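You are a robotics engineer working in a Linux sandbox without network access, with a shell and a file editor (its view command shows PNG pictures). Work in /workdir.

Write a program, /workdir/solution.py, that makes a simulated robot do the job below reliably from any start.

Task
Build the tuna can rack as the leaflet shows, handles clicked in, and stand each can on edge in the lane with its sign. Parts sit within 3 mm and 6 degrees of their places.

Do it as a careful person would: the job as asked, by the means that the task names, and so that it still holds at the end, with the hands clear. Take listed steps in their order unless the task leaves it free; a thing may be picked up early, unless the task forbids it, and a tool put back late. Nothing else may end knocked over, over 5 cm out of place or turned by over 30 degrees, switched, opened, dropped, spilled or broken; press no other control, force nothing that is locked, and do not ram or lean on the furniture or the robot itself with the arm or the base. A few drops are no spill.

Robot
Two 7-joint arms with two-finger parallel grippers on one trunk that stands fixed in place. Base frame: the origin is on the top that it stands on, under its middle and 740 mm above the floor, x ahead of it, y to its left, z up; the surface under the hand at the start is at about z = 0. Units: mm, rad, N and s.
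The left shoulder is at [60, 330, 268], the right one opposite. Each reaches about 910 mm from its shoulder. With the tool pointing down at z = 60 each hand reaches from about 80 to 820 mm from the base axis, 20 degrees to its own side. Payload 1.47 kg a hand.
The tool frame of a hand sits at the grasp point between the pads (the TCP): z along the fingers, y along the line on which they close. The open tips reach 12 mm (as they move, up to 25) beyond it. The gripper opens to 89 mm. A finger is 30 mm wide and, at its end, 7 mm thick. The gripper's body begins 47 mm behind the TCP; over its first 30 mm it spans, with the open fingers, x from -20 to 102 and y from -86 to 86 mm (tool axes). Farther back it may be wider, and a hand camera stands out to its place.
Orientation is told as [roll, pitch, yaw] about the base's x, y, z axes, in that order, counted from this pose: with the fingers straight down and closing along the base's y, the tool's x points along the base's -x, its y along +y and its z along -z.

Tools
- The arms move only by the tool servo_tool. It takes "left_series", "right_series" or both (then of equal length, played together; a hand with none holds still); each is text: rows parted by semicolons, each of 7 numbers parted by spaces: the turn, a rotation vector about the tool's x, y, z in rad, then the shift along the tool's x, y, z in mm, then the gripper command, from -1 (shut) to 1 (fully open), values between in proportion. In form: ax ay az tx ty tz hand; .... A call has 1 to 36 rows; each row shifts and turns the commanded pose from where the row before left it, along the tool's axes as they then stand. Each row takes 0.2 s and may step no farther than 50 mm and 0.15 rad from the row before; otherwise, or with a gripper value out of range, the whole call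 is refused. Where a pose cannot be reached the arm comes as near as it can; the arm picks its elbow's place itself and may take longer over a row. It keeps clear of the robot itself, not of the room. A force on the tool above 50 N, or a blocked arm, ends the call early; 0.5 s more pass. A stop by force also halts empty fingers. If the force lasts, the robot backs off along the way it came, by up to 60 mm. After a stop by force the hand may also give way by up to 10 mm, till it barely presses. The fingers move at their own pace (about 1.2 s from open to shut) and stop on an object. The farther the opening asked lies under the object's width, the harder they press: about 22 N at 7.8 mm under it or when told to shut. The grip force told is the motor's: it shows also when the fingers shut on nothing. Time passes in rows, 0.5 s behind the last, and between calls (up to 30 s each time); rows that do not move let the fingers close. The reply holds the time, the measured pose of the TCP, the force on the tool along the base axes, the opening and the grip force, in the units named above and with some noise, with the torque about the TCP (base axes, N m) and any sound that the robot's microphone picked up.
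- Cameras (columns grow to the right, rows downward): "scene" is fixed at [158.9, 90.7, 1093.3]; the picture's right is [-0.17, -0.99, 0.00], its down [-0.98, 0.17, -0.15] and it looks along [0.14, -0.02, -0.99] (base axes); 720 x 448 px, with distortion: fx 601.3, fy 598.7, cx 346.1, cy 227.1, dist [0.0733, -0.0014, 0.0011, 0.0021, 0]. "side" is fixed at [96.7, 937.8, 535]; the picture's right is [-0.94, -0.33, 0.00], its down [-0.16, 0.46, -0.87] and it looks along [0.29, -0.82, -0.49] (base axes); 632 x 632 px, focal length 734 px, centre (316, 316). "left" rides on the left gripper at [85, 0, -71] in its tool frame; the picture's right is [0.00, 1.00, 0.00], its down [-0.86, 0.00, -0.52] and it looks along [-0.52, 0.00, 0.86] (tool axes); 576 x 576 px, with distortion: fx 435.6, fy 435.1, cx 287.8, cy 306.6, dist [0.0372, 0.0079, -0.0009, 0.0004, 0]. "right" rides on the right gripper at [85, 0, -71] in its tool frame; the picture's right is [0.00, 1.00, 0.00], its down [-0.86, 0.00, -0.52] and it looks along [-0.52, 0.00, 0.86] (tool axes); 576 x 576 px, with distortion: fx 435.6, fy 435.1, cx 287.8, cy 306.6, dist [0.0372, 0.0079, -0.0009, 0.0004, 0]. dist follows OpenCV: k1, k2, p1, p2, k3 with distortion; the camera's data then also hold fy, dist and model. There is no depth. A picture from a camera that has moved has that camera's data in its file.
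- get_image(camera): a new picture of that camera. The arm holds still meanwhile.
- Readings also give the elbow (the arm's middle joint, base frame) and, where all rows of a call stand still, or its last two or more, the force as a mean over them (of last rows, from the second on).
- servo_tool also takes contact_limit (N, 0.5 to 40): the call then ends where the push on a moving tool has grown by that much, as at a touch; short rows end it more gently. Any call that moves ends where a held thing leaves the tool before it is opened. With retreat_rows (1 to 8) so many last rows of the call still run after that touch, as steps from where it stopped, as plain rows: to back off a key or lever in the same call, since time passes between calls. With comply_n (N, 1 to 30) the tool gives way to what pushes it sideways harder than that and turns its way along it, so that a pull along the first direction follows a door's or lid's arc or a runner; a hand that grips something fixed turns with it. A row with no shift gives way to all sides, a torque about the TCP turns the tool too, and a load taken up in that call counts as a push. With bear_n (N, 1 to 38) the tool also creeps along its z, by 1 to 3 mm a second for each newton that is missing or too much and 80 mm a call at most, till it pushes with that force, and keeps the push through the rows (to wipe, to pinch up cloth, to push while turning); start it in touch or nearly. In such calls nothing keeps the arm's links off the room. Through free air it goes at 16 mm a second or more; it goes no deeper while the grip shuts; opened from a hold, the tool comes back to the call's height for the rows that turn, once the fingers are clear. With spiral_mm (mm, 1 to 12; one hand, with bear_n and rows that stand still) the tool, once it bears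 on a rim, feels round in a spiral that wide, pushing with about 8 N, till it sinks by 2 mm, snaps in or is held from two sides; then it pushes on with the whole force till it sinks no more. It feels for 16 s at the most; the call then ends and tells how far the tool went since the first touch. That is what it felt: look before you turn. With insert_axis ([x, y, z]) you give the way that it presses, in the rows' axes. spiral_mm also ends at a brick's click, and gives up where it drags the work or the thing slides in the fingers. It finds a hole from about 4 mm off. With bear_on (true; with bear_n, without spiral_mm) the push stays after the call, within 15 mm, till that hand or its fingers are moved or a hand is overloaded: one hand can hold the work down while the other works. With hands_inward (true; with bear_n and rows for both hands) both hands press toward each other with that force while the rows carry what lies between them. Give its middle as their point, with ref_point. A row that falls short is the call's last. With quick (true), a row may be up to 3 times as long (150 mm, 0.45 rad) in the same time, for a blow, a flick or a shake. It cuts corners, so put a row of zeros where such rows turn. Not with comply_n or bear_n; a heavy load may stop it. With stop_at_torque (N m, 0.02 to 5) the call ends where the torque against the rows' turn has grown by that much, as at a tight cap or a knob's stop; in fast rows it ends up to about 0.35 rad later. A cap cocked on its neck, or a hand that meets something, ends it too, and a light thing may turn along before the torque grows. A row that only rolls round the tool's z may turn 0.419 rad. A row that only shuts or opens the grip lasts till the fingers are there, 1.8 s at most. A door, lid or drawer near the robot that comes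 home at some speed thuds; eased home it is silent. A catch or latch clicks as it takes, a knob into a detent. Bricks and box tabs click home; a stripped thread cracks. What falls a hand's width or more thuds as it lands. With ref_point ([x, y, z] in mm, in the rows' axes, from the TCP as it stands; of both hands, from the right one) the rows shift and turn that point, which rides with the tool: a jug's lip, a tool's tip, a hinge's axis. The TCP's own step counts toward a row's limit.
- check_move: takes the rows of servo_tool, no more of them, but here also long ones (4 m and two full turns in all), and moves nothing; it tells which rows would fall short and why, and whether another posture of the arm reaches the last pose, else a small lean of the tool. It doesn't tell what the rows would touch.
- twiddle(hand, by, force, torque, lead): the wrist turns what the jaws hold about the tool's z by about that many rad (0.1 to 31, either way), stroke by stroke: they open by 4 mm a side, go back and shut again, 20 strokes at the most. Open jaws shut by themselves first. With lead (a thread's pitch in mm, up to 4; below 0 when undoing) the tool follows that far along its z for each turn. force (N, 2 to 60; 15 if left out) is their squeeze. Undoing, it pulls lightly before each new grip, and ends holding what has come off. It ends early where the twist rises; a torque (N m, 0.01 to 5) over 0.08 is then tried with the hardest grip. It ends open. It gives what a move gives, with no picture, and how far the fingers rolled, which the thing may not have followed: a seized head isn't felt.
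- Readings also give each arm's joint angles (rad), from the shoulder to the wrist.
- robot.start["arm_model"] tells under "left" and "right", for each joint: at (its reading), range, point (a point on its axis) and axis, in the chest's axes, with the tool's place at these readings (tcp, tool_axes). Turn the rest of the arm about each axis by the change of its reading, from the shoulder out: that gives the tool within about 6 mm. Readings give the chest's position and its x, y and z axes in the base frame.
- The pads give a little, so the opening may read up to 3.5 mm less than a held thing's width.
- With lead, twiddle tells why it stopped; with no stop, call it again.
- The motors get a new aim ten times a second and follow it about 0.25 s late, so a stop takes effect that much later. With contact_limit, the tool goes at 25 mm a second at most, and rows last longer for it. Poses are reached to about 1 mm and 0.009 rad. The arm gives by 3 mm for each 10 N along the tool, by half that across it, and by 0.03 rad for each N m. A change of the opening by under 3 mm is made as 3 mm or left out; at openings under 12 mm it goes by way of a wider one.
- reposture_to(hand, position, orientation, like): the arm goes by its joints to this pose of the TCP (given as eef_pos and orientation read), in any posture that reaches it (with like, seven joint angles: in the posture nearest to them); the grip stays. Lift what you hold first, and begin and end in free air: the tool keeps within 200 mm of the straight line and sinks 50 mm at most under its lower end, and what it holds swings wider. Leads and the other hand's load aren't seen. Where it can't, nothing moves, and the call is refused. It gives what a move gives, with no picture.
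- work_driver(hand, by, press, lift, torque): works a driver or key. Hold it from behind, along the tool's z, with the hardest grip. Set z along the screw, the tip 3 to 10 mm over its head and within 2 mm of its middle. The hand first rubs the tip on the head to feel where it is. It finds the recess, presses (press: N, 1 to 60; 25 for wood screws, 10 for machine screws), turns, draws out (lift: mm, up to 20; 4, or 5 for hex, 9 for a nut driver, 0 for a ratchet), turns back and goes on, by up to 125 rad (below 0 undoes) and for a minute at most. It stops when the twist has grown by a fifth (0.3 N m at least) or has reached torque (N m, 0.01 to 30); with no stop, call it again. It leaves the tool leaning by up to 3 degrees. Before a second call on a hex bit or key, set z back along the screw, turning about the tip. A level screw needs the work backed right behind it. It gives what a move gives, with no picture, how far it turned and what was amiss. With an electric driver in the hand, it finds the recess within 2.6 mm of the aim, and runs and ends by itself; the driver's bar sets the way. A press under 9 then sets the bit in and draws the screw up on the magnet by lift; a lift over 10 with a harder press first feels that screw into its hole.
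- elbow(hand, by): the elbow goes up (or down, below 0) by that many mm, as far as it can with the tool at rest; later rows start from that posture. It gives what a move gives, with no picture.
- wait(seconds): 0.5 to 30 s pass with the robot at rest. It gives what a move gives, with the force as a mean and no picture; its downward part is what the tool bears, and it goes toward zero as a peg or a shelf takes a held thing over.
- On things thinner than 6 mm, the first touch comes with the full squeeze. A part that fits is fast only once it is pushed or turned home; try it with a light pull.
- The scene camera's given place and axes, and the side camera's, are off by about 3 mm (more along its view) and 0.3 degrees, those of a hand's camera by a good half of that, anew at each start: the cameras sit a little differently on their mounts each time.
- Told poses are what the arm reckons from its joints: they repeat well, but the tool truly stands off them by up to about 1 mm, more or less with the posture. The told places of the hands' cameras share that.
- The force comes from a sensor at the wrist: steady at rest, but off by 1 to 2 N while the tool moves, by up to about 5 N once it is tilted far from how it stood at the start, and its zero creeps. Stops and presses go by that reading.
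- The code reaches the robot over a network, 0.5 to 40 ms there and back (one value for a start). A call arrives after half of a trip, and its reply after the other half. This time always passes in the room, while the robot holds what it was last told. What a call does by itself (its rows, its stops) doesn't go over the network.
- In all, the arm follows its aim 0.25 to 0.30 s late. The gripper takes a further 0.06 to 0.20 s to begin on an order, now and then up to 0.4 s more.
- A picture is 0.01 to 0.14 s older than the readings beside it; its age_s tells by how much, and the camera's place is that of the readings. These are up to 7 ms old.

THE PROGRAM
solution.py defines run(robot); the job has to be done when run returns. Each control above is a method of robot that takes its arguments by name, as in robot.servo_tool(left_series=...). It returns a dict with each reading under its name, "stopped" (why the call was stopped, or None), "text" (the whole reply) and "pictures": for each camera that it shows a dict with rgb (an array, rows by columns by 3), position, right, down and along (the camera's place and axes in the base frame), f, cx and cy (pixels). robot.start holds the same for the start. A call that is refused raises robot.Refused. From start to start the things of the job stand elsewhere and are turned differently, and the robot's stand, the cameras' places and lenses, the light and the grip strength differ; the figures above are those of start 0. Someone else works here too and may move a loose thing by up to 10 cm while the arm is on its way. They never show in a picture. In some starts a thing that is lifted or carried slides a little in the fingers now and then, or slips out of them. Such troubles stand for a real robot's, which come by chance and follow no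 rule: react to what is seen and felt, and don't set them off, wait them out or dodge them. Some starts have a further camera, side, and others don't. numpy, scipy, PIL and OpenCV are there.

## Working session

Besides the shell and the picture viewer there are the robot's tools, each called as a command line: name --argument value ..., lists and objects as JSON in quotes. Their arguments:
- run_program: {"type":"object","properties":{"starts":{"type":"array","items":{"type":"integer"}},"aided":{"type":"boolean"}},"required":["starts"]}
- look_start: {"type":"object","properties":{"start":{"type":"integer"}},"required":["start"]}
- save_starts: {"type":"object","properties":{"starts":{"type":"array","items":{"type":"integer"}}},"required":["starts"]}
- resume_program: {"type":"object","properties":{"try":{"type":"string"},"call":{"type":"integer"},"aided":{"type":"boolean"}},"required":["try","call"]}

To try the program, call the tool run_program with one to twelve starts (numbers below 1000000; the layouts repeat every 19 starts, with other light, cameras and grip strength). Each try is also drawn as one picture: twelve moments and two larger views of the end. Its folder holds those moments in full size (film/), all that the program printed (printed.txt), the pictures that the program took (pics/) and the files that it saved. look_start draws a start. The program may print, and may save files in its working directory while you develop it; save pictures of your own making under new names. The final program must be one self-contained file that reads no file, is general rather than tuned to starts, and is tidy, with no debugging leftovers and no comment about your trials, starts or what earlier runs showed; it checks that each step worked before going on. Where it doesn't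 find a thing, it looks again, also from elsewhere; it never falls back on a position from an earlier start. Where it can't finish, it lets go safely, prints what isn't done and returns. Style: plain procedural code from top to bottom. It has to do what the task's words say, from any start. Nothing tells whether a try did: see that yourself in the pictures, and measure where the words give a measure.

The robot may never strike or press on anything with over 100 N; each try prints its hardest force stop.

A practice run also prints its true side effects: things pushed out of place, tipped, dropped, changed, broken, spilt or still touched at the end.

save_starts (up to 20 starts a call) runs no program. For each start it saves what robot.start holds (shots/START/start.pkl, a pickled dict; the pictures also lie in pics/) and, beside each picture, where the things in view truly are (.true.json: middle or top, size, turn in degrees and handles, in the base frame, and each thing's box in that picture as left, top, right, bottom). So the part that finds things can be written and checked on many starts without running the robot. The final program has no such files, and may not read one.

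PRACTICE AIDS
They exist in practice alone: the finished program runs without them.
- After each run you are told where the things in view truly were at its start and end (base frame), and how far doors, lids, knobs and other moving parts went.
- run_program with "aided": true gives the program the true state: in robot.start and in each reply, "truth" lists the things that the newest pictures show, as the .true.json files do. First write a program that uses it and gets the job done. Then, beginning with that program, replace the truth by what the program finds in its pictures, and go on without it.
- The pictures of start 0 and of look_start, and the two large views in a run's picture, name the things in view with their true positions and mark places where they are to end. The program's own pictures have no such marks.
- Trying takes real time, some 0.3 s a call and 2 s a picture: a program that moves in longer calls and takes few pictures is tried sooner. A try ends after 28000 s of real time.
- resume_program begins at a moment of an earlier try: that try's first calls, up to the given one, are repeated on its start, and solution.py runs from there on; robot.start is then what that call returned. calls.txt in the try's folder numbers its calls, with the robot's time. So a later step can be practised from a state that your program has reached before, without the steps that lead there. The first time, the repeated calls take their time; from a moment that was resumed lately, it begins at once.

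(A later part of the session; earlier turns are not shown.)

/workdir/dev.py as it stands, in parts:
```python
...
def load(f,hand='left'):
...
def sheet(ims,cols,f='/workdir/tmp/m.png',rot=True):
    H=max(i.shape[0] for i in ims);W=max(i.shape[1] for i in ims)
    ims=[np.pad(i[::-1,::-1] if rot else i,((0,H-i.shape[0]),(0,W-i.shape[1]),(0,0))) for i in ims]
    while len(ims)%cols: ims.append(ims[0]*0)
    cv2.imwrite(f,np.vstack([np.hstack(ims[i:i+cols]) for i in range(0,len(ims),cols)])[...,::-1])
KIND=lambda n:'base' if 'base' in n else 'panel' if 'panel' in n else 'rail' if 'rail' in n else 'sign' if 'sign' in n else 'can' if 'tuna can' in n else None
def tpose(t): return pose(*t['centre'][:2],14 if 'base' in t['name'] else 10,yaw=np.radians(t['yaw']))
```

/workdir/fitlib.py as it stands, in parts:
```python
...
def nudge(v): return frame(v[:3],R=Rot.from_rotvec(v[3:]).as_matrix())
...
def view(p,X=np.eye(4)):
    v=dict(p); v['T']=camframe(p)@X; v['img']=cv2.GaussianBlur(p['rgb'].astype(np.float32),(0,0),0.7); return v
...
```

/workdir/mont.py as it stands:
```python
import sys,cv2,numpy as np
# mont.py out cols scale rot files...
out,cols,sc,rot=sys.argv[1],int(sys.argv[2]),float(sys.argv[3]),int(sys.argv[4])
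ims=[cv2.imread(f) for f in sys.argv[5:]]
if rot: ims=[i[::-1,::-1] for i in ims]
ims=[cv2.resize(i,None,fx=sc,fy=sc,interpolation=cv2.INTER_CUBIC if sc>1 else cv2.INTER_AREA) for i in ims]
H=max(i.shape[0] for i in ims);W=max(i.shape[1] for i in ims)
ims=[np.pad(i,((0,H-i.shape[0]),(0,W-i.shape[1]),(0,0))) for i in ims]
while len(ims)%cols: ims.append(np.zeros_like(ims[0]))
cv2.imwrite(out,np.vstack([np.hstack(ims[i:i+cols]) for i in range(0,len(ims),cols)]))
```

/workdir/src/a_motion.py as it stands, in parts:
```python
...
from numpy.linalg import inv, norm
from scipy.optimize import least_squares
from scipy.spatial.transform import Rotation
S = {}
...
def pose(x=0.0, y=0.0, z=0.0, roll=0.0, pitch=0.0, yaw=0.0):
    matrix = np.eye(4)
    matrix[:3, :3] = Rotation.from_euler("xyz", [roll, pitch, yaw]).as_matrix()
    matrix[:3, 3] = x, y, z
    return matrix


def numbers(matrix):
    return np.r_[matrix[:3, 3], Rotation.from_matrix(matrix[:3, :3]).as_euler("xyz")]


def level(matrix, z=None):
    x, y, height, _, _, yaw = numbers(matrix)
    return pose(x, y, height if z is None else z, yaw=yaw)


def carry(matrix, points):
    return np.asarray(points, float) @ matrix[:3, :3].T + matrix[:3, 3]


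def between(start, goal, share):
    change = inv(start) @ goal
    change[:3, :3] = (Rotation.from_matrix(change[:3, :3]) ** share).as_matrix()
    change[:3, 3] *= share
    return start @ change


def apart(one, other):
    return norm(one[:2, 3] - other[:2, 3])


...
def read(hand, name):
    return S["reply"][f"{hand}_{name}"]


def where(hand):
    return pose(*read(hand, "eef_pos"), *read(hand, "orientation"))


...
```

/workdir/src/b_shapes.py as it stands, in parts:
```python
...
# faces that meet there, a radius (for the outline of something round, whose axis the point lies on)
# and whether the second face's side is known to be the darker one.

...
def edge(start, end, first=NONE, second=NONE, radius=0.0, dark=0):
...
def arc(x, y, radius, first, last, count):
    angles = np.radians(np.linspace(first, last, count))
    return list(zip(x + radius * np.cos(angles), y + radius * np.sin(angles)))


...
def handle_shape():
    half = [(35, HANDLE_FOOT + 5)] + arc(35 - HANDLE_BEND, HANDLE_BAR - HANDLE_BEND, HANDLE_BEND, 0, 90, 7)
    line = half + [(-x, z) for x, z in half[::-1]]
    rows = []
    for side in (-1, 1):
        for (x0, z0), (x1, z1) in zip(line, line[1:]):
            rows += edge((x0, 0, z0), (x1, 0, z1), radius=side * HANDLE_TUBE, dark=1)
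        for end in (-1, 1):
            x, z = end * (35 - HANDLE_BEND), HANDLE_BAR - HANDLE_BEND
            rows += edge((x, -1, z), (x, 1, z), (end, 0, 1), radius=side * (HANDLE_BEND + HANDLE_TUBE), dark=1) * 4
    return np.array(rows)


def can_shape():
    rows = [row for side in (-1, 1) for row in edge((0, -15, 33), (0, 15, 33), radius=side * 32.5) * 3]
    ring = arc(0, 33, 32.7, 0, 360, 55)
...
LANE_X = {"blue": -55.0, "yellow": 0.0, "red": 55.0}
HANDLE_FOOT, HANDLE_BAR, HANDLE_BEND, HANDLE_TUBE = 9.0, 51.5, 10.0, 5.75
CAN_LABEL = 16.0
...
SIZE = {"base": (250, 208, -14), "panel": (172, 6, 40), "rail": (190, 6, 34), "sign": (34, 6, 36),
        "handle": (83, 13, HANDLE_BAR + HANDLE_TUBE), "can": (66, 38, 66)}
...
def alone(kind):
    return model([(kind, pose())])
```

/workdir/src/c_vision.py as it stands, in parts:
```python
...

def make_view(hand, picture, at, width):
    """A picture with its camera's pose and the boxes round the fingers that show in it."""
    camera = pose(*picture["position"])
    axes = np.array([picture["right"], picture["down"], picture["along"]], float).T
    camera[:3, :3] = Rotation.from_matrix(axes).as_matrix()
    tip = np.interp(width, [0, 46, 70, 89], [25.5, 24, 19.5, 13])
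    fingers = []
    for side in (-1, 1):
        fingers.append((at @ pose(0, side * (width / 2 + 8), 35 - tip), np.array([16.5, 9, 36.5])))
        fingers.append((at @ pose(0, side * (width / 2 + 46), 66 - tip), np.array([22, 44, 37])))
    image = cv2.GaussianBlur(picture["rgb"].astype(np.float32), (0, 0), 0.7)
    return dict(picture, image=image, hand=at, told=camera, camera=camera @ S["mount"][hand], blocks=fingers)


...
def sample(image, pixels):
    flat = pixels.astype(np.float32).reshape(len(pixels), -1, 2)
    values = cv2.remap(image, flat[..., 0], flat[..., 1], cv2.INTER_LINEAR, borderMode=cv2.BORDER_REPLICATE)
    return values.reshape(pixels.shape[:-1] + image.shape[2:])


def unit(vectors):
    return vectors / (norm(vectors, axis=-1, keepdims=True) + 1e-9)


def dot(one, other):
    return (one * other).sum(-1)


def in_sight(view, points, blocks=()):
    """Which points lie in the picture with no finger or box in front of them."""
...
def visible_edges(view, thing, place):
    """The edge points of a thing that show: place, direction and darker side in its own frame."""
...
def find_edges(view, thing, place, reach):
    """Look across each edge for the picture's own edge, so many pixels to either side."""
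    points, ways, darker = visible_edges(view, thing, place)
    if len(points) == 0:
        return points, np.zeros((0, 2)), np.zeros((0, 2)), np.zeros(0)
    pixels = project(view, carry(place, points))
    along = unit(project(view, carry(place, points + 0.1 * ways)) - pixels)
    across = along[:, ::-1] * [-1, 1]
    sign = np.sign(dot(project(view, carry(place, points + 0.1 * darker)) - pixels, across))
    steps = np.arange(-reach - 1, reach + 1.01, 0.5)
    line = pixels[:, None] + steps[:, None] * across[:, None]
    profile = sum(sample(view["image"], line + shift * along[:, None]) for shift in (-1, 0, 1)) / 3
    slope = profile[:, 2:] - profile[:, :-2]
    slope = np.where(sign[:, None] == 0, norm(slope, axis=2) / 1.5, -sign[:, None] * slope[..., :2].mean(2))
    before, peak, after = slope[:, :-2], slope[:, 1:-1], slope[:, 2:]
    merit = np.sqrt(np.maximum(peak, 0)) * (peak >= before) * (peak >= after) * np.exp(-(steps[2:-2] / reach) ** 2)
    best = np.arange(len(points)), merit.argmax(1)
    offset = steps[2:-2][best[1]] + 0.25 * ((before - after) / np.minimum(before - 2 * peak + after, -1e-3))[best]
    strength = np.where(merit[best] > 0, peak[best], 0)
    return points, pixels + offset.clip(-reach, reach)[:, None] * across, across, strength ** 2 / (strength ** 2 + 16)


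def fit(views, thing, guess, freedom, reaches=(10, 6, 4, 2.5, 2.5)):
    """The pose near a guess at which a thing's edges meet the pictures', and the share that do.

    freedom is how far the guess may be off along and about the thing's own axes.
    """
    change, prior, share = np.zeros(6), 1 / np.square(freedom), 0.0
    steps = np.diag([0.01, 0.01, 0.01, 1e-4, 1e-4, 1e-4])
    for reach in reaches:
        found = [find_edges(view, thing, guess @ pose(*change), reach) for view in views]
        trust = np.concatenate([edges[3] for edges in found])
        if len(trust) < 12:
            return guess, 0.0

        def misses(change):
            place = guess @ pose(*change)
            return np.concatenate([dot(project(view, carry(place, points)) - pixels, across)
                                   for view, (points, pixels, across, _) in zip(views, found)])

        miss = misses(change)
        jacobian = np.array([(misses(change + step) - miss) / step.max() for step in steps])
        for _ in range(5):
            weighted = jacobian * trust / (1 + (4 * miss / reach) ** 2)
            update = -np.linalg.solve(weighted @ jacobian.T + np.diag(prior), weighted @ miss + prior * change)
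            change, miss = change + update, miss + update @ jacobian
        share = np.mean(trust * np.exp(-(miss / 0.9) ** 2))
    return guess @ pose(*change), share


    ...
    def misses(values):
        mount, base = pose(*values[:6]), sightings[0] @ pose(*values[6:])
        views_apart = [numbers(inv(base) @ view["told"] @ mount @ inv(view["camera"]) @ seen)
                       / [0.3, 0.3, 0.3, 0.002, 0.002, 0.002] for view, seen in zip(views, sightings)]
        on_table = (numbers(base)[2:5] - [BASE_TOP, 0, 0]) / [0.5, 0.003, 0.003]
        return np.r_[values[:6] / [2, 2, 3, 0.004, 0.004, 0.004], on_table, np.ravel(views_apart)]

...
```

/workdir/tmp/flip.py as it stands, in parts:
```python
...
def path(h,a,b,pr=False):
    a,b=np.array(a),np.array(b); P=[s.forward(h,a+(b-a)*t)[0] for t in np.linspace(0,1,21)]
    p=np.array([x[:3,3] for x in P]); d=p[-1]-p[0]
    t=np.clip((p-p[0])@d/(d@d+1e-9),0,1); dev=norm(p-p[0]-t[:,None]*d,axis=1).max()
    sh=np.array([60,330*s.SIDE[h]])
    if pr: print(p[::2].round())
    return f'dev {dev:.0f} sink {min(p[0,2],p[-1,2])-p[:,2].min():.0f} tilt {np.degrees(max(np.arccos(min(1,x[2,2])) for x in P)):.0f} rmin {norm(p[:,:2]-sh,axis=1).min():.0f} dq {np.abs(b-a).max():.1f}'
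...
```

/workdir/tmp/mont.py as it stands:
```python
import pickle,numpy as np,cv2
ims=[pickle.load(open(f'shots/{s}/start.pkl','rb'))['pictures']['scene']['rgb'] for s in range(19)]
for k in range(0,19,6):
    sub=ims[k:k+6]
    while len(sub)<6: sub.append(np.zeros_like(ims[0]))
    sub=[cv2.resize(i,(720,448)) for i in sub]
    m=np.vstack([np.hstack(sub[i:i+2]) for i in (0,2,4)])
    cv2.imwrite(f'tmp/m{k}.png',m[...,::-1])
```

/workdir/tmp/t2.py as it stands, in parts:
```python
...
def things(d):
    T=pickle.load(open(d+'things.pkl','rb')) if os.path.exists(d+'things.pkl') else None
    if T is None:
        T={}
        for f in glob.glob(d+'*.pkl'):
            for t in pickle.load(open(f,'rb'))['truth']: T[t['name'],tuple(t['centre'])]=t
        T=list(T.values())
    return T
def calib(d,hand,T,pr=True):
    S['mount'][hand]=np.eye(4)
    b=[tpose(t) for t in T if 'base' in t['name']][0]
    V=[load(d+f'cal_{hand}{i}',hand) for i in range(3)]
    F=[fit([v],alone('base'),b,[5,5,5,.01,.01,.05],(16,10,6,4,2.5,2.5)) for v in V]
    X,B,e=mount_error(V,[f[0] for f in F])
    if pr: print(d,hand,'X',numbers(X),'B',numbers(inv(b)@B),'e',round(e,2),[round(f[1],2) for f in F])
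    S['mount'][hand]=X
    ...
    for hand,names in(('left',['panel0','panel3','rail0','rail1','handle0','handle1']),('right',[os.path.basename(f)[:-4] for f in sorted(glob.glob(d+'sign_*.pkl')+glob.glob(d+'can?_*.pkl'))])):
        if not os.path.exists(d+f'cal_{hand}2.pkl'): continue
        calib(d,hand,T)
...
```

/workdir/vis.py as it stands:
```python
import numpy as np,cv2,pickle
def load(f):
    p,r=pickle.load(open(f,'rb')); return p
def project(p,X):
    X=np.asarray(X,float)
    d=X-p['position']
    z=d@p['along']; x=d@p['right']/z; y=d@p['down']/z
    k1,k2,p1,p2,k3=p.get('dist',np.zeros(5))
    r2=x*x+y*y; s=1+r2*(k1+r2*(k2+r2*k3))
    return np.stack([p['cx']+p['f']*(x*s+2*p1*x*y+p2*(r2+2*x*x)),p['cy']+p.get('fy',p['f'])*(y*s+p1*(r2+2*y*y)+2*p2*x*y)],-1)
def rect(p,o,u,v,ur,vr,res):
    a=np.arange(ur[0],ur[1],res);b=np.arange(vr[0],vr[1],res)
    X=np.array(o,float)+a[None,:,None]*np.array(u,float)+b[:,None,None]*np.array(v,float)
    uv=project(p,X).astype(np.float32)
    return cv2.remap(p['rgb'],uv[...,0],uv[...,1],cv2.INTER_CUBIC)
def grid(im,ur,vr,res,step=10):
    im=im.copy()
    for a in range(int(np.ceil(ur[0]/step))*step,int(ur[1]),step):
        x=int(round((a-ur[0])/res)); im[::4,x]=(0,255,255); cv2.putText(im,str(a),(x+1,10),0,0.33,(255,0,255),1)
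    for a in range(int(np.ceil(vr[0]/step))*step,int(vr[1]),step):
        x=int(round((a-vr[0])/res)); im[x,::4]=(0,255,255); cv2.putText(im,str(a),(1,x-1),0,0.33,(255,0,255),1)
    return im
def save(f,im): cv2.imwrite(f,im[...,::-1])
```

```bash
cd /workdir; d=runs/009_start23; grep -v " rp " $d/log.txt | cut -c1-250 | tail -42; python3 mont.py tmp/m.png 3 0.9 1 $d/{hside1,hup,hpins,hhover,hin,hdone2}.png
```

```text
   t20.7 l at [350.6   349.9   109.9    -0.005   0.     -2.14 ] off [ 0.3 -0.3 -0.1] [-5.  0.  2.] F [0.0, 0.5, 0.2] [-0.07, 0.0, 0.0] w 88.8 0.0   
   t21.7 l at [350.5   350.    170.2    -0.004   0.002  -2.14 ] off [ 0.3 -0.4  0.2] [-4.  2.  2.] F [0.1, 0.2, 0.2] [-0.03, 0.02, -0.01] w 88.8 0.0   
   t26.6 l at [350.8   360.1   100.1     0.      0.      1.571] off [0.1 0.2 0.1] [ 0.  0. -1.] F [-0.3, 0.1, 0.4] [-0.02, -0.05, 0.0] w 88.8 0.0   
   t27.8 l at [350.2   360.3   170.1    -0.002  -0.002   1.571] off [0.3 0.8 0.1] [-2. -2. -1.] F [-0.2, 0.3, 0.1] [-0.04, -0.02, 0.0] w 88.8 0.0   
   t31.4 l at [350.9   350.1   124.6     0.     -0.002   3.138] off [ 0.1 -0.1 -0.4] [-0. -2. -4.] F [-0.2, 0.1, 0.3] [-0.01, -0.03, 0.0] w 88.8 0.1   
handle [351.318 349.805  10.206   0.001  -0.     -3.139] 0.4788160229277744
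   t32.7 l at [351.3   349.9   100.7     0.     -0.002  -3.138] off [ 0.  -0.1  0.7] [ 0. -2.  1.] F [-0.2, 0.0, 0.2] [0.0, -0.03, 0.0] w 30.4 0.0   
   t34.6 l at [351.    349.9    72.1     0.     -0.002  -3.138] off [ 0.3 -0.1  0.1] [ 0. -2.  1.] F [-0.2, 0.2, 0.3] [-0.02, -0.03, 0.0] w 30.4 0.0 {'contact_limit': 8}  
   t35.9 l at [351.    349.9    72.1     0.     -0.002  -3.138] off [ 0.3 -0.1  0.1] [ 0. -2.  1.] F [-0.2, 0.0, 0.3] [-0.01, -0.05, 0.0] w 12.0 27.3   
   t37.6 l at [350.7   350.1    99.8     0.     -0.002  -3.138] off [ 0.6 -0.3 -0.2] [ 0. -2.  1.] F [-0.2, 0.0, -0.2] [-0.01, -0.02, -0.01] w 12.0 27.4 {'contact_limit': 10}  
   t38.7 l at [351.8   349.7   140.      0.     -0.002  -3.138] off [-0.5  0.1  0. ] [ 0. -2.  1.] F [0.0, -0.1, -0.6] [0.02, -0.01, -0.01] w 11.6 28.0   
   t39.5 l at [350.7   350.1   169.3     0.     -0.002  -3.138] off [ 0.6 -0.3 -0.7] [-0. -2.  1.] F [0.2, 0.2, -0.1] [-0.03, 0.03, 0.0] w 11.6 27.9   
   t42.4 l at [329.7  100.   169.5    0.     0.     3.14] off [ 0.3  0.  -0.5] [ 0.  0. -2.] F [0.0, 0.5, -0.2] [-0.08, 0.0, 0.0] w 11.6 27.6   
   t45.8 r at [329.7   -50.    130.      0.002  -0.599   1.571] off [0.  0.3 0. ] [2. 1. 0.] F [-0.4, 0.4, -0.4] [-0.03, 0.0, -0.04] w 88.8 0.0   
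left [329.8  100.   169.5    0.     0.     3.14]
   t47.4 r at [ 330.6   -120.1    170.2      0.      -0.005    1.568] off [-0.1 -0.6  0.2] [ 0. -5. -3.] F [-0.3, 0.1, 0.2] [-0.02, -0.05, -0.01] w 88.8 0.0   
   t50.1 r at [ 330.1   -300.2    250.2      0.004    0.       1.571] off [-0.2 -0.1  0.2] [4. 0. 0.] F [-0.4, 0.4, 0.0] [-0.07, -0.07, 0.0] w 88.8 0.1   
   t53.8 l at [400.    128.    105.3     0.      0.     -1.725] off [-0.1 -0.3  0.3] [ 0.  0. -4.] F [-0.7, -0.1, -0.2] [0.01, -0.1, 0.0] w 11.6 27.7   
base [292.271 155.579  14.193  -0.      0.001   2.99 ] 0.9185985992854828
hole [400.188 126.965  14.344   0.001   0.     -1.722]
   t55.0 l at [400.    126.8    90.      0.      0.     -1.725] off [ 0.2 -0.2  0. ] [ 0.  0. -3.] F [-0.2, 0.2, -0.1] [-0.03, -0.03, 0.0] w 11.6 27.8   
   t57.0 l at [400.2   126.7    74.1     0.     -0.002  -1.725] off [0.3 0.1 0. ] [-0. -2. -3.] F [-0.3, 0.2, 0.6] [-0.07, -0.02, 0.01] w 11.6 27.8 {'contact_limit': 4} stopped in row 8 (left hand): the force on the tool changed by as much as was ask
   t58.2 l at [400.3   126.6    74.1     0.     -0.002  -1.725] off [0.3 0.2 0. ] [-0. -2. -3.] F [-0.4, 0.2, 0.6] [-0.06, -0.06, 0.0] w 11.6 28.1 {'contact_limit': 8} stopped in row 3 (left hand): the force on the tool changed by as much as was aske
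   t59.3 l at [400.4   126.6    74.1     0.      0.     -1.725] off [0.3 0.3 0. ] [ 0.  0. -3.] F [-0.5, 0.1, 0.2] [-0.06, -0.06, 0.0] w 11.6 28.2   
   t60.5 l at [400.4   126.9    74.      0.     -0.002  -1.723] off [0.  0.2 0. ] [ 0. -2. -1.] F [-0.2, 0.4, 0.6] [-0.07, -0.07, 0.01] w 11.6 28.1 {'contact_limit': 12} stopped in row 4 (left hand): the force on the tool changed by as much as was as
   t61.7 l at [400.4   126.8    74.1     0.      0.     -1.725] off [0.1 0.2 0.1] [ 0.  0. -3.] F [-0.1, 0.5, 0.5] [-0.06, -0.03, 0.0] w 11.6 28.4   
   t62.8 l at [400.7   126.4    74.      0.     -0.002  -1.725] off [0.5 0.6 0. ] [-0. -2. -3.] F [-0.3, 0.4, -0.3] [-0.06, -0.04, 0.0] w 11.6 28.3 {'contact_limit': 16} stopped in row 3 (left hand): the force on the tool changed by as much as was as
   t64.0 l at [399.7   127.1    74.      0.      0.     -1.725] off [-0.1 -0.5  0. ] [ 0.  0. -3.] F [-0.3, 0.0, 0.5] [-0.03, -0.04, 0.0] w 11.6 27.7   
   t65.4 l at [402.9   125.2    74.1     0.005  -0.003  -1.724] off [0. 0. 0.] [-0.  0. -0.] F [-0.3, 0.3, 0.4] [-0.03, -0.01, 0.0] w 11.6 28.0 {'contact_limit': 20} stopped in row 4 (left hand): the force on the tool changed by as much as was asked;
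   t66.5 l at [402.9   125.3    74.1     0.005  -0.003  -1.724] off [-0.1 -0.   0. ] [-0.  0. -0.] F [-0.2, 0.1, 0.1] [-0.02, -0.05, 0.0] w 11.6 27.8   
   t68.3 l at [403.4   125.2    74.      0.005  -0.003  -1.724] off [-0.1  0.5 -0.1] [ 0. -0. -0.] F [-0.1, -0.1, 0.5] [0.02, -0.02, 0.0] w 12.0 28.1 {'contact_limit': 25} stopped in row 6 (left hand): the force on the tool changed by as much as was 
   t69.4 l at [403.3   125.2    74.      0.005  -0.003  -1.724] off [-0.1  0.4 -0.1] [ 0. -0. -0.] F [-0.1, -0.3, 0.0] [0.04, -0.03, 0.0] w 12.0 28.4   
   t71.3 l at [404.    125.5    73.7     0.003  -0.003  -1.724] off [-0.4  1.1 -0.1] [-2. -0. -0.] F [-0.8, 0.2, 0.8] [0.03, -0.1, 0.01] w 12.0 28.4 {'contact_limit': 30} stopped in row 7 (left hand): the force on the tool changed by as much as was a
   t72.5 l at [402.7   125.2    73.8     0.002  -0.004  -1.724] off [ 0.  -0.2 -0. ] [-3. -1. -0.] F [-0.4, 0.1, 0.3] [0.01, -0.03, 0.0] w 12.0 27.5   
   t74.6 l at [404.5   124.8    73.4    -0.003  -0.002  -1.721] off [0. 0. 0.] [ 0.  0. -0.] F [-0.6, -0.3, 0.4] [0.03, -0.11, 0.0] w 12.0 28.4 {'contact_limit': 35} stopped in row 7 (left hand): the force on the tool changed by as much as was asked;
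   t75.7 l at [403.3   125.5    73.7    -0.005   0.005  -1.721] off [-0.5 -1.3  0.3] [-2.  7.  0.] F [-0.1, 0.3, 0.8] [-0.07, -0.08, 0.01] w 12.0 28.2   
   t77.1 l at [403.2   125.5    77.3    -0.005   0.005  -1.721] off [-0.5 -1.4 -0.1] [-2.  7.  0.] F [-0.4, -0.1, -0.7] [0.01, -0.07, 0.0] w 12.0 28.2 {'contact_limit': 5}  
   t78.8 l at [403.5   125.4    73.6    -0.005   0.004  -1.721] off [-0.4 -1.1  1.2] [-2.  6.  0.] F [-0.5, 0.0, 1.6] [-0.04, -0.01, -0.01] w 12.0 28.3 {'contact_limit': 3}  
   t79.9 l at [403.4   125.5    72.5    -0.007   0.004  -1.721] off [-0.5 -1.2  0.1] [-4.  6.  0.] F [-0.3, 0.0, 0.1] [0.01, -0.04, 0.01] w 20.4 0.0   
   t81.3 l at [398.7   127.5   120.9    -0.005   0.004  -1.721] off [-0.3 -1.6  0.9] [-5.  4.  1.] F [-0.5, 0.2, -0.1] [-0.03, -0.07, 0.0] w 20.4 0.1   
   t82.2 l at [398.8   127.2   171.     -0.005   0.004  -1.721] off [-0.  -1.4  1. ] [-5.  4.  1.] F [-0.6, 0.4, 0.3] [-0.05, -0.08, 0.0] w 20.4 0.0   
   t86.0 l at [400.5   127.3   100.2     0.      0.002   2.995] off [-0.3 -0.4  0.2] [0. 2. 4.] F [-0.3, 0.1, -0.2] [-0.01, -0.04, 0.0] w 20.4 0.0   
```

View /workdir/tmp/m.png

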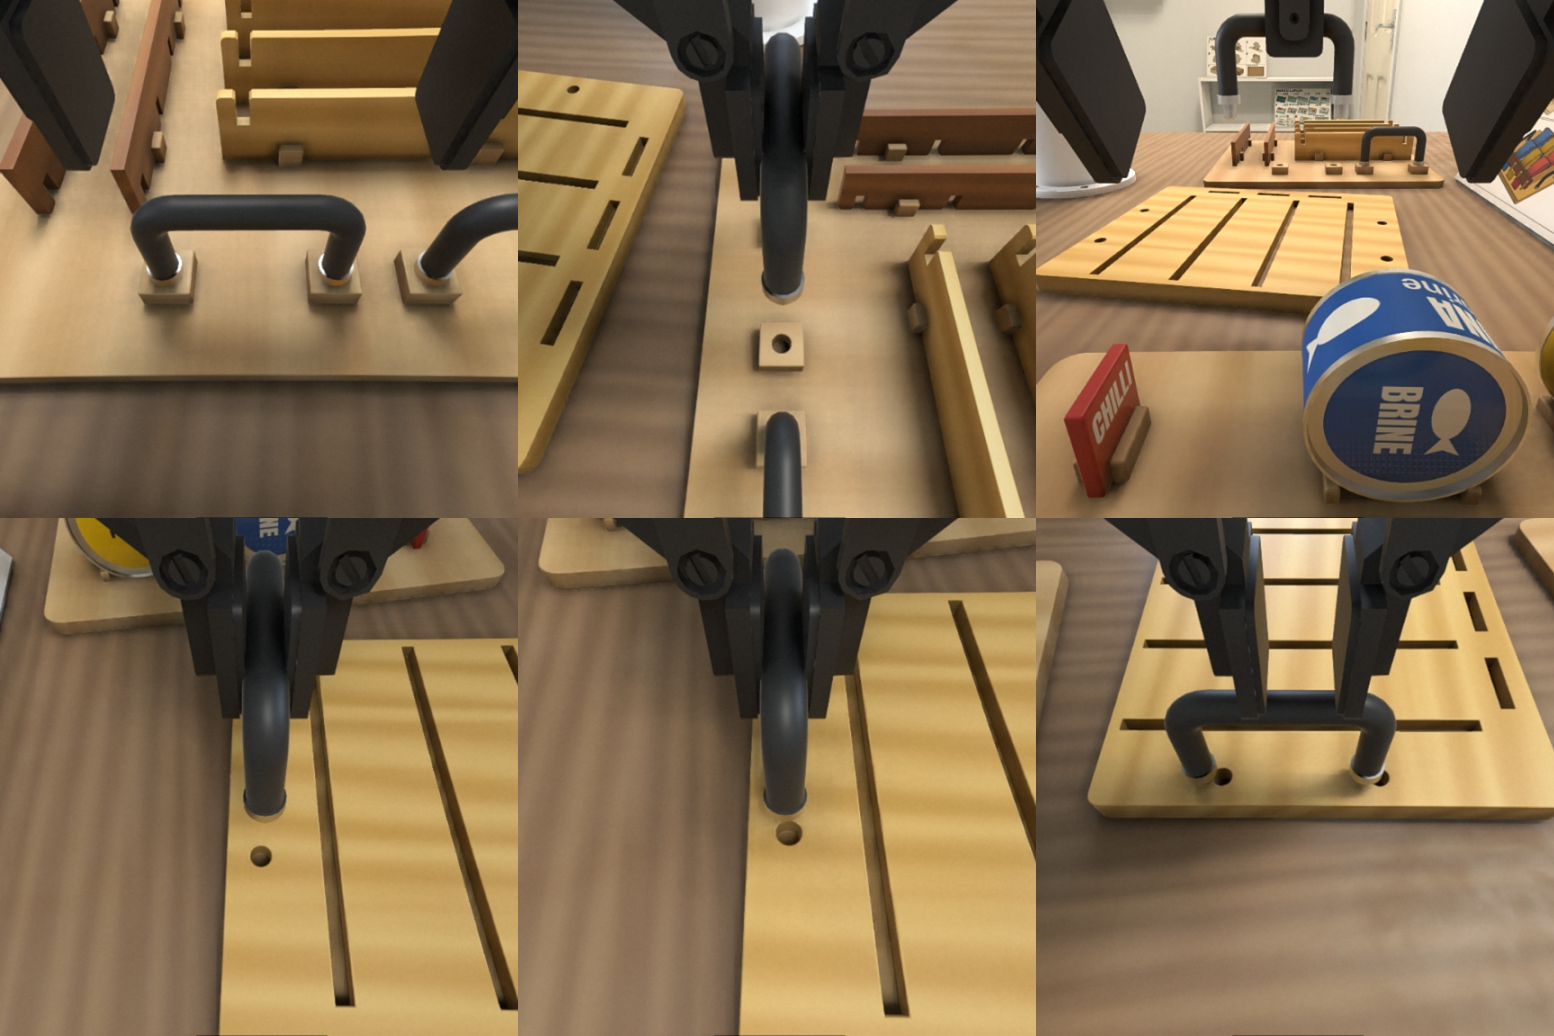

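```bash
cd /workdir; grep calib runs/009_start23/log.txt; cat > tmp/t3.py <<'E'
exec(open('/workdir/dev.py').read())
import vis
S['mount']['left']=pose(1.645,-0.186,2.224,.003,.002,.001); S['mount']['right']=pose(-.288,2.955,.523,-.001,.001,.001)
d='runs/009_start23/'
def rect(v,o,u,w,ur,vr,res):
    a=np.arange(*ur,res);b=np.arange(*vr,res)
    X=np.array(o,float)+a[None,:,None]*np.array(u,float)+b[:,None,None]*np.array(w,float)
    uv=project(v,X).astype(np.float32)
    return vis.grid(cv2.remap(v['rgb'],uv[...,0],uv[...,1],cv2.INTER_CUBIC),ur,vr,res)
v=load(d+'hpins','right'); print(numbers(v['camera']))
a=rect(v,[329.8,100,169.5],[1,0,0],[0,0,-1],(-55,45),(-5,70),.13)
v=load(d+'hside1','left')
b=rect(v,[350,349.9,0],[1,0,0],[0,0,-1],(-55,45),(-77,-2),.13)
sheet([a,b],2,rot=False)
E
python3 tmp/t3.py
```

```text
calib [ 1.48  -0.247  2.045  0.003  0.002  0.001] [292.366 156.351  14.057  -0.      0.001   2.991] 0.5237853914286106
[ 330.789 -159.196  141.87     1.998   -0.003   -3.139]
```

View /workdir/tmp/m.png

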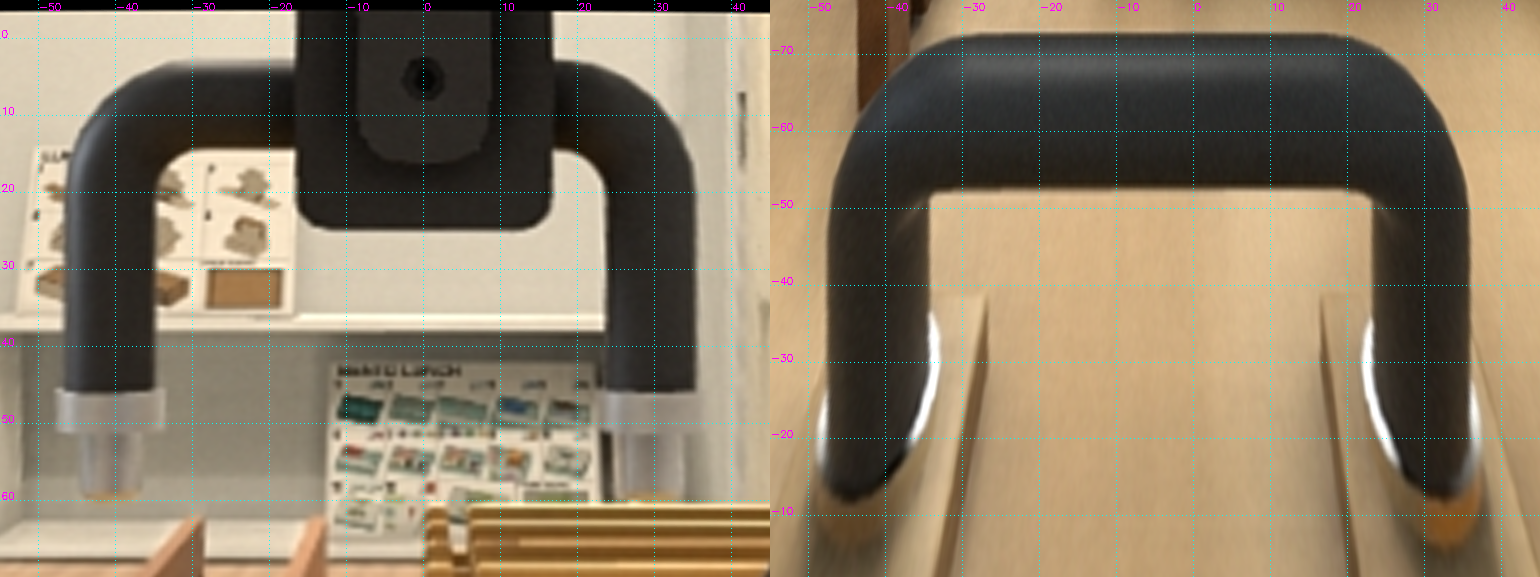

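```bash
cd /workdir; python3 - <<'E'
s=open('src/b_shapes.py').read()
s=s.replace("half = [(35, HANDLE_FOOT + 5)]","half = [(35, HANDLE_FOOT)]")
s=s.replace("= 9.0, 51.5, 10.0, 5.75","= 14.0, 51.0, 11.0, 5.9")
s=s.replace('''radius=side * (HANDLE_BEND + HANDLE_TUBE), dark=1) * 4
''','''radius=side * (HANDLE_BEND + HANDLE_TUBE), dark=1) * 4
        ring = arc(35 * side, 0, HANDLE_TUBE, 0, 360, 37)
        for (x0, y0), (x1, y1) in zip(ring, ring[1:]):
            outward = np.array([y1 - y0, x0 - x1, 0]) / np.hypot(x1 - x0, y1 - y0)
            rows += edge((x0, y0, HANDLE_FOOT), (x1, y1, HANDLE_FOOT), outward, outward, dark=-1)
''')
s=s.replace("and whether the second face's side is known to be the darker one.","and whether the second face looks to the darker side (1), to the lighter (-1) or to either (0).")
open('src/b_shapes.py','w').write(s)
E
cat > src/d_search.py <<'E'


# ---------------------------------------------------------------- searching

CELL, SPAN = 2.0, 300.0


def tint(rgb, colour):
    """How much of a colour there is in these pixels, from about 0 to 1."""
    red, green, blue = np.moveaxis(rgb + 8.0, -1, 0)
    if colour == "blue":
        amount = (blue - red) / (blue + red) * 3
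    elif colour == "red":
        amount = (red - green) / (red + green) * 4 - 0.6
    elif colour == "yellow":
        amount = (green - blue) / (green + blue) * 3 - 0.4 - np.maximum(red / green - 1.35, 0) * 3
    else:
        amount = 1.2 - red / np.median(red) * 1.2 - np.abs(red - blue) / (red + blue)
    return amount.clip(0, 1)


def from_above(view, image, centre, z):
    """A picture as it lies on a level plane, and where the plane shows in it."""
    steps = np.arange(-SPAN, SPAN + 1, CELL)
    points = np.stack(np.broadcast_arrays(centre[0] + steps[None], centre[1] + steps[:, None], z), -1)
    return sample(image, project(view, points)), in_sight(view, points).astype(np.float32)


def edge_layers(view, thing, centre, z):
    """For each height at which a thing has upper edges: the picture's edge directions there, and its own."""
    table = thing[0]
    table = table[((table[:, 8] > 0.9) | (table[:, 11] > 0.9)) & (table[:, 12] == 0)]
    heights = table[:, 2].round()
    layers = []
    for height in np.unique(heights):
        rows = table[heights == height]
        if len(rows) > len(table) / 8:
            flat, seen = from_above(view, view["image"], centre, z + height)
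            slopes = cv2.Sobel(flat, -1, 1, 0, ksize=1) + 1j * cv2.Sobel(flat, -1, 0, 1, ksize=1)
            field = (slopes ** 2).sum(2)
            field *= cv2.erode(seen, np.ones((3, 3))) / (np.abs(field) + 150)
            layers.append((field, rows[:, 0] + 1j * rows[:, 1], -(rows[:, 3] + 1j * rows[:, 4]) ** 2, 2))
    return layers


def colour_layers(view, kind, colour, centre, z):
    """Where the picture has a colour at the height of a part's top, and the part's patch with a margin."""
    length, width, height = {"can": (50, 30, 58), "sign": (34, 6, 34), "handle": (74, 10, HANDLE_BAR)}[kind]
    flat, seen = from_above(view, tint(view["image"], colour), centre, z + height)
    x, y = np.mgrid[-length / 2 - 10:length / 2 + 11:CELL, -width / 2 - 10:width / 2 + 11:CELL]
    inside = (np.abs(x) <= length / 2) & (np.abs(y) <= width / 2)
    weights = np.where(inside, 1 / inside.sum(), -0.7 / (~inside).sum())
    return [(flat * seen + 0j, (x + 1j * y).ravel(), weights.ravel(), 0)]


def sweep(layers, centre, z, yaws, count):
    """The poses at which the layers' patterns match their fields best."""
    size = layers[0][0].shape[0]
    padded = fft.next_fast_len(size + 90)
    spectra = [fft.fft2(field.astype(np.complex64), (padded, padded)) for field, *_ in layers]
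    best, best_yaw = np.full((size, size), -np.inf, np.float32), np.zeros((size, size))
    for yaw in yaws:
        total = 0
        for spectrum, (_, points, weights, order) in zip(spectra, layers):
            cells = points * np.exp(1j * yaw) / CELL
            kernel = np.zeros((padded, padded), np.complex64)
            np.add.at(kernel, (cells.imag.round().astype(int), cells.real.round().astype(int)),
                      weights * np.exp(1j * order * yaw))
            total = total + spectrum * fft.fft2(kernel).conj()
        score = fft.ifft2(total).real[:size, :size]
        best_yaw[score > best] = yaw
        best = np.maximum(best, score)
    rows, columns = np.nonzero((best == cv2.dilate(best, np.ones((7, 7)))) & (best > 0.3 * best.max()))
    return [pose(centre[0] - SPAN + CELL * columns[i], centre[1] - SPAN + CELL * rows[i], z,
                 yaw=best_yaw[rows[i], columns[i]]) for i in np.argsort(-best[rows, columns])[:count]]


def colour_of(view, kind, place):
    """The colour of a part's upper side."""
    if kind == "can":
        spots = [(x, y, z) for x, z in arc(0, 33, 32.7, 40, 140, 15) for y in (-14, -11, 11, 14)]
    else:
        spots = [(x * SIZE[kind][0], 0, SIZE[kind][2] - 1) for x in np.linspace(-0.3, 0.3, 15)]
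    return np.median(sample(view["image"], project(view, carry(place, spots))), 0)
E
sed -i 's/^from scipy.optimize/from scipy import fft\nfrom scipy.optimize/' src/a_motion.py
cat > tmp/t4.py <<'E'
__name__='x'; exec(open('/workdir/tmp/t2.py').read())
ZS={'base':14,'handle':11.5}
def cands(v,kind,colour,c):
    z=ZS.get(kind,10); th=alone(kind)
    if colour: L=colour_layers(v,kind,colour,c,z); yaws=np.arange(0,180,10)
    else: L=edge_layers(v,th,c,z); yaws=np.arange(0,360 if kind=='base' else 180,2)
    return sweep(L,c,z,np.radians(yaws),12 if kind!='panel' else 24)
for d in sys.argv[1:]:
    d+='/'; T=things(d)
    for hand,reg,c,kinds in(('left','mid',(300,100),[('base',None)]),('left','left',(330,410),[('panel',None),('rail',None),('handle','dark')]),('right','right',(320,-200),[(k,c) for k in('sign','can') for c in LANE_X])):
        if not os.path.exists(d+reg+'1.pkl'): continue
        S['mount'][hand]=np.eye(4)
        if reg!='mid' and os.path.exists(d+f'cal_{hand}2.pkl'): calib(d,hand,T,False)
        V=[load(d+reg+str(i),hand) for i in (0,1)]
        for kind,colour in kinds:
            tt=[tpose(t) for t in T if KIND(t['name'])==kind and (colour is None or {'blue':'brine','yellow':'oil','red':'chilli'}[colour] in t['name'])]
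            if kind=='handle':
                p=min([tpose(t) for t in T if 'panel' in t['name']],key=lambda p:p[1,3]); tt=[p@pose(x,-75) for x in(-70,40)]
            out=[];t0=time.time()
            for i,v in enumerate(V):
                o=[]
                for j,g in enumerate(cands(v,kind,colour,c)):
                    P,q=fit([v],alone(kind),g,[8,8,.5,.002,.002,.2],(8,6,4,2.5,2.5))
                    P2,q2=fit([V[1-i]],alone(kind),P,[3,3,.5,.002,.002,.03],(5,3,2.5))
                    e=min(apart(P,t) for t in tt)
                    if e<4 or min(q,q2)>.4: o.append(f"{j}{'+' if e<4 else 'X'}{e:.0f}:{q:.2f}/{q2:.2f}/{apart(P,P2):.1f}")
                out.append(' '.join(o))
            print(d[-8:],kind,colour or '',f'{time.time()-t0:.1f}s',' || '.join(out))
E
python3 tmp/t4.py runs/008_start{23,26,29}
```

```text
start23/ base  1.8s 0+2:0.93/0.91/4.8 1X25:0.68/0.66/4.8 2X57:0.56/0.57/4.8 3X19:0.56/0.57/4.2 4X54:0.56/0.55/4.8 5X48:0.49/0.47/4.2 6X39:0.49/0.49/4.2 7X60:0.42/0.42/5.0 10X68:0.46/0.46/4.2 11X109:0.41/0.41/4.9 || 0+3:0.91/0.93/4.9 1X23:0.66/0.62/4.2 2X52:0.56/0.57/4.9 3X58:0.54/0.57/5.1 4X48:0.44/0.45/4.6 5X68:0.46/0.46/4.6 6X55:0.41/0.43/5.1 9X60:0.40/0.44/5.2 10X71:0.44/0.45/4.7
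start23/ panel  1.3s 0+2:0.31/0.25/1.5 2+2:0.39/0.30/0.7 4X8:0.50/0.55/0.5 5X8:0.46/0.53/0.7 7X16:0.44/0.53/1.3 || 2X7:0.53/0.49/0.9 3X8:0.55/0.51/0.5 4X7:0.54/0.51/0.7 5X7:0.54/0.52/0.6 8X7:0.54/0.48/0.8 11X15:0.52/0.45/0.5 16X7:0.62/0.46/1.4
start23/ rail  0.8s 1+1:0.74/0.63/0.3 9X7:0.61/0.49/1.6 || 
start23/ handle dark 0.4s 0+1:0.74/0.72/0.6 1+1:0.77/0.81/0.4 || 0+1:0.80/0.77/0.4 1+1:0.72/0.75/0.6
start23/ sign blue 0.4s 6+1:0.62/0.85/0.5 || 
start23/ sign yellow 0.5s 1+0:0.68/0.77/0.2 || 
start23/ sign red 0.5s  || 7+1:0.79/0.65/0.5
start23/ can blue 0.4s  || 6+1:0.38/0.26/0.5
start23/ can yellow 0.4s  || 2X25:0.49/0.42/1.4
start23/ can red 0.3s 5+1:0.55/0.72/1.7 || 2+2:0.38/0.35/0.9
start26/ base  1.6s 0+3:0.89/0.85/5.5 1X26:0.65/0.54/2.8 2X56:0.52/0.51/4.9 3X46:0.51/0.48/2.7 4X54:0.54/0.52/5.1 || 0+3:0.83/0.70/5.0 1X22:0.59/0.64/3.1 2X54:0.50/0.54/4.8 3X19:0.52/0.58/4.1 5X45:0.47/0.54/2.3
start26/ panel  1.3s  || 0X7:0.51/0.45/0.6 1X8:0.51/0.46/0.5 2+1:0.69/0.68/1.1 3X8:0.57/0.47/0.9 5X8:0.52/0.58/0.8 7X7:0.56/0.51/0.8 9X8:0.53/0.58/0.7
start26/ rail  0.9s 0+1:0.71/0.73/0.9 || 0+1:0.73/0.72/0.9 1X19:0.56/0.52/0.5 2+1:0.60/0.64/1.2
start26/ handle dark 0.4s 0+1:0.65/0.86/0.9 1+1:0.60/0.85/0.8 || 0+1:0.85/0.61/0.8 1+1:0.85/0.65/0.9
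start29/ base  1.6s 0+2:0.89/0.86/2.1 1X22:0.67/0.61/2.4 2X54:0.55/0.52/2.0 3X19:0.57/0.54/1.7 4X56:0.56/0.52/2.1 5X52:0.45/0.41/1.2 8X67:0.53/0.44/1.1 || 0+1:0.86/0.89/2.0 1X24:0.61/0.67/2.3 2X54:0.52/0.55/1.9 3X56:0.52/0.56/2.0
start29/ panel  1.2s 2X7:0.53/0.50/1.4 9X9:0.54/0.50/0.8 || 0X7:0.53/0.44/1.3 1X9:0.56/0.49/1.1 2X6:0.55/0.48/1.3 3X8:0.56/0.43/1.3 4X7:0.52/0.57/1.0 5X9:0.52/0.57/1.0 7X6:0.50/0.52/0.9 8X9:0.49/0.54/0.8 17X17:0.48/0.44/1.6
start29/ rail  0.8s 0+1:0.72/0.64/1.0 || 1+1:0.64/0.72/0.9 5X25:0.47/0.51/1.1 8+2:0.49/0.60/0.7
start29/ handle dark 0.5s 0+1:0.76/0.82/1.2 1+2:0.63/0.82/3.5 || 0+1:0.82/0.67/1.2 1+2:0.82/0.77/1.1
start29/ sign blue 0.4s 6+1:0.60/0.82/2.5 || 
start29/ sign yellow 0.4s 0+1:0.68/0.72/0.7 || 8+0:0.74/0.68/0.7
start29/ sign red 0.4s 6+1:0.65/0.76/0.9 || 6+1:0.78/0.61/0.7
start29/ can blue 0.3s 0+1:0.75/0.68/1.6 1+1:0.76/0.77/0.3 || 4+3:0.32/0.12/0.8
start29/ can yellow 0.5s 1+1:0.62/0.79/0.3 || 
start29/ can red 0.3s 2+1:0.74/0.60/1.4 || 1+2:0.36/0.27/2.6
```

```bash
cd /workdir; python3 - <<'E'
s=open('src/c_vision.py').read()
s=s.replace('''    return dict(picture, image=image, hand=at, told=camera, camera=camera @ S["mount"][hand], blocks=fingers)
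''','''    return dict(picture, image=image, grain=cv2.GaussianBlur(grain_of(image), (0, 0), 0.6), hand=at,
                told=camera, camera=camera @ S["mount"][hand], blocks=fingers)
''')
s=s.replace('''def make_view(''','''def grain_of(image):
    """Across which direction the picture changes at each pixel, as cosine and sine of twice its angle."""
    field = ((cv2.Sobel(image, -1, 1, 0, ksize=1) + 1j * cv2.Sobel(image, -1, 0, 1, ksize=1)) ** 2).sum(2)
    field /= np.abs(field) + 250
    return np.dstack([field.real, field.imag]).astype(np.float32)


def make_view(''')
s=s.replace('''def fit(views''','''def comb(views, thing, guess, **ranges):
    """Of a grid of small changes to a guess, the pose whose edges match the pictures best, and how well."""
    axes = [ranges.get(name, [0.0]) for name in ("x", "y", "z", "roll", "pitch", "yaw")]
    changes = np.stack(np.meshgrid(*axes), -1).reshape(-1, 6)
    turns = Rotation.from_euler("xyz", changes[:, 3:]).as_matrix().transpose(0, 2, 1)
    total, count = np.zeros(len(changes)), 10
    for view in views:
        points, ways, _ = visible_edges(view, thing, guess)
        if len(points):
            along = unit(project(view, carry(guess, points + 0.1 * ways)) - project(view, carry(guess, points)))
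            wanted = np.c_[along[:, 1] ** 2 - along[:, 0] ** 2, -2 * along[:, 0] * along[:, 1]]
            pixels = project(view, carry(guess, points @ turns + changes[:, None, :3]))
            total += dot(sample(view["grain"], pixels), wanted).sum(1)
            count += len(points)
    return guess @ pose(*changes[total.argmax()]), total.max() / count


def steps(reach, step):
    return np.arange(-reach, reach + step / 2, step)


def fit(views''')
s=s.replace("steps = np.arange(-reach - 1, reach + 1.01, 0.5)\n    line = pixels[:, None] + steps[:, None]","marks = steps(reach + 1, 0.5)\n    line = pixels[:, None] + marks[:, None]").replace("steps[2:-2]","marks[2:-2]")
s=s.replace("    steps = np.diag([0.01","    nudges = np.diag([0.01").replace("(misses(change + step) - miss) / step.max() for step in steps","(misses(change + nudge) - miss) / nudge.max() for nudge in nudges")
open('src/c_vision.py','w').write(s)
s=open('src/d_search.py').read()
a=s.index('def edge_layers'); b=s.index('def sweep')
s=s[:a]+'''def edge_layers(views, thing, centre, z):
    """For each height at which a thing has upper edges: the pictures' edge directions there, and its own."""
    table = thing[0]
    table = table[((table[:, 8] > 0.9) | (table[:, 11] > 0.9)) & (table[:, 12] == 0)]
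    heights = table[:, 2].round()
    layers = []
    for height in np.unique(heights):
        rows = table[heights == height]
        if len(rows) > len(table) / 8:
            flats = [from_above(view, view["image"], centre, z + height) for view in views]
            field = sum(grain_of(flat) @ [1, 1j] * cv2.erode(seen, np.ones((3, 3))) for flat, seen in flats)
            layers.append((field, rows[:, 0] + 1j * rows[:, 1], -(rows[:, 3] + 1j * rows[:, 4]) ** 2, 2))
    return layers


def colour_layers(views, kind, colour, centre, z):
    """Where all pictures have a colour in a level cut through a part, and the part's patch with a margin."""
    length, width, height = {"can": (56, 36, 45), "sign": (34, 6, 34), "handle": (74, 10, HANDLE_BAR)}[kind]
    flats = [from_above(view, tint(view["image"], colour), centre, z + height) for view in views]
    field = np.min([flat * seen for flat, seen in flats], 0)
    field = cv2.morphologyEx(field, cv2.MORPH_CLOSE, np.ones((9, 9) if kind == "can" else (2, 2)))
    x, y = np.mgrid[-length / 2 - 12:length / 2 + 13:CELL, -width / 2 - 12:width / 2 + 13:CELL]
    inside = (np.abs(x) <= length / 2) & (np.abs(y) <= width / 2)
    weights = np.where(inside, 1 / inside.sum(), -(0.5 if kind == "can" else 2.0) / (~inside).sum())
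    return [(field + 0j, (x + 1j * y).ravel(), weights.ravel(), 0)]


'''+s[b:]
s+='''

def find_parts(views, kind, colour, centre):
    """All parts of a kind that stand about a spot and show in every view, surest first."""
    thing, z = alone(kind), STANDS_AT[kind]
    if colour:
        guesses = sweep(colour_layers(views, kind, colour, centre, z), centre, z, np.radians(range(0, 180, 10)), 8)
    else:
        guesses = sweep(edge_layers(views, thing, centre, z), centre, z, np.radians(range(0, 180, 2)), 24)
    found = []
    for guess in guesses:
        if kind == "can":
            place = max((comb(views, thing, guess @ pose(yaw=yaw), x=steps(14, 2), y=steps(14, 2))
                         for yaw in np.radians(range(0, 180, 10))), key=lambda result: result[1])[0]
        else:
            place = comb(views, thing, guess, x=steps(21, 1.5), y=steps(3, 1), yaw=steps(4, 1) / SIZE[kind][0] * 1.5)[0]
        fits = [fit([view], thing, place, [3, 3, 0.5, 0.002, 0.002, 0.05], (4, 2.5, 2.5)) for view in views]
        place = level(between(fits[0][0], fits[1][0], 0.5), z)
        found.append((min(share for _, share in fits), place, apart(fits[0][0], fits[1][0])))
    return found
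'''
s=s.replace("CELL, SPAN = 2.0, 300.0",'CELL, SPAN = 2.0, 300.0\nSTANDS_AT = {"panel": 10.0, "rail": 10.0, "sign": 10.0, "can": 10.0, "handle": 11.5}')
open('src/d_search.py','w').write(s)
E
cat > tmp/t4.py <<'E'
__name__='x'; exec(open('/workdir/tmp/t2.py').read())
for d in sys.argv[1:]:
    d+='/'; T=things(d)
    for hand,reg,c,kinds in(('left','left',(330,410),[('panel',None),('rail',None),('handle','dark')]),('right','right',(320,-200),[(k,c) for k in('sign','can') for c in LANE_X])):
        if not os.path.exists(d+reg+'1.pkl'): continue
        S['mount'][hand]=np.eye(4)
        if reg!='mid' and os.path.exists(d+f'cal_{hand}2.pkl'): calib(d,hand,T,False)
        V=[load(d+reg+str(i),hand) for i in (0,1)]
        for kind,colour in kinds:
            tt=[tpose(t) for t in T if KIND(t['name'])==kind and (colour is None or {'blue':'brine','yellow':'oil','red':'chilli'}[colour] in t['name'])]
            if kind=='handle':
                p=min([tpose(t) for t in T if 'panel' in t['name']],key=lambda p:p[1,3]); tt=[p@pose(x,-75) for x in(-70,40)]
            t0=time.time(); F=find_parts(V,kind,colour,c)
            good=[max([f[0] for f in F if apart(f[1],t)<4]+[0]) for t in tt]
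            bad=sorted([(round(float(f[0]),2),int(min(apart(f[1],t) for t in tt)),round(float(f[2]),1)) for f in F if min(apart(f[1],t) for t in tt)>=4])[::-1][:3]
            print(d[-8:],kind,colour or '',f'{time.time()-t0:.1f}s',np.round(good,2),bad)
E
python3 tmp/t4.py runs/008_start{23,26,29}
```

```text
start23/ panel  2.7s [0.6  0.66 0.68 0.69] [(0.47, 7, 0.6), (0.39, 170, 4.5), (0.27, 124, 1.3)]
start23/ rail  2.7s [0.57 0.63] [(0.45, 27, 2.0), (0.36, 129, 1.1), (0.35, 116, 1.0)]
start23/ handle dark 0.3s [0.77 0.72] [(0.28, 40, 1.3)]
start23/ sign blue 0.4s [0.61] [(0.34, 195, 2.1), (0.33, 186, 1.9), (0.33, 118, 5.0)]
start23/ sign yellow 0.4s [0.68] [(0.33, 235, 3.3), (0.31, 108, 0.9), (0.25, 122, 0.9)]
start23/ sign red 0.4s [0.66] [(0.34, 192, 0.6), (0.34, 165, 1.4), (0.32, 203, 4.4)]
start23/ can blue 0.4s [0.8  0.77] []
start23/ can yellow 0.4s [0.   0.69] [(0.37, 4, 2.0)]
start23/ can red 0.4s [0.75 0.8 ] []
start26/ panel  2.6s [0.62 0.64 0.68 0.64] [(0.53, 8, 0.8), (0.28, 22, 1.1), (0.21, 40, 1.2)]
start26/ rail  2.6s [0.6  0.72] [(0.43, 77, 0.2), (0.38, 130, 3.0), (0.35, 147, 1.6)]
start26/ handle dark 0.3s [0.6  0.64] [(0.35, 39, 1.0)]
start29/ panel  2.8s [0.61 0.63 0.63 0.62] [(0.52, 8, 1.0), (0.46, 16, 1.3), (0.34, 5, 2.3)]
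start29/ rail  2.8s [0.49 0.64] [(0.34, 7, 2.6), (0.32, 136, 2.0), (0.31, 130, 1.9)]
start29/ handle dark 0.3s [0.67 0.76] []
start29/ sign blue 0.4s [0.59] [(0.32, 201, 1.7), (0.32, 109, 1.9), (0.29, 236, 3.7)]
start29/ sign yellow 0.4s [0.68] [(0.33, 158, 2.3), (0.32, 234, 2.5), (0.29, 154, 1.6)]
start29/ sign red 0.5s [0.64] [(0.35, 203, 1.4), (0.29, 182, 2.6), (0.25, 200, 2.7)]
start29/ can blue 0.4s [0.69 0.77] []
start29/ can yellow 0.4s [0.62 0.76] []
start29/ can red 0.4s [0.7  0.62] []
```

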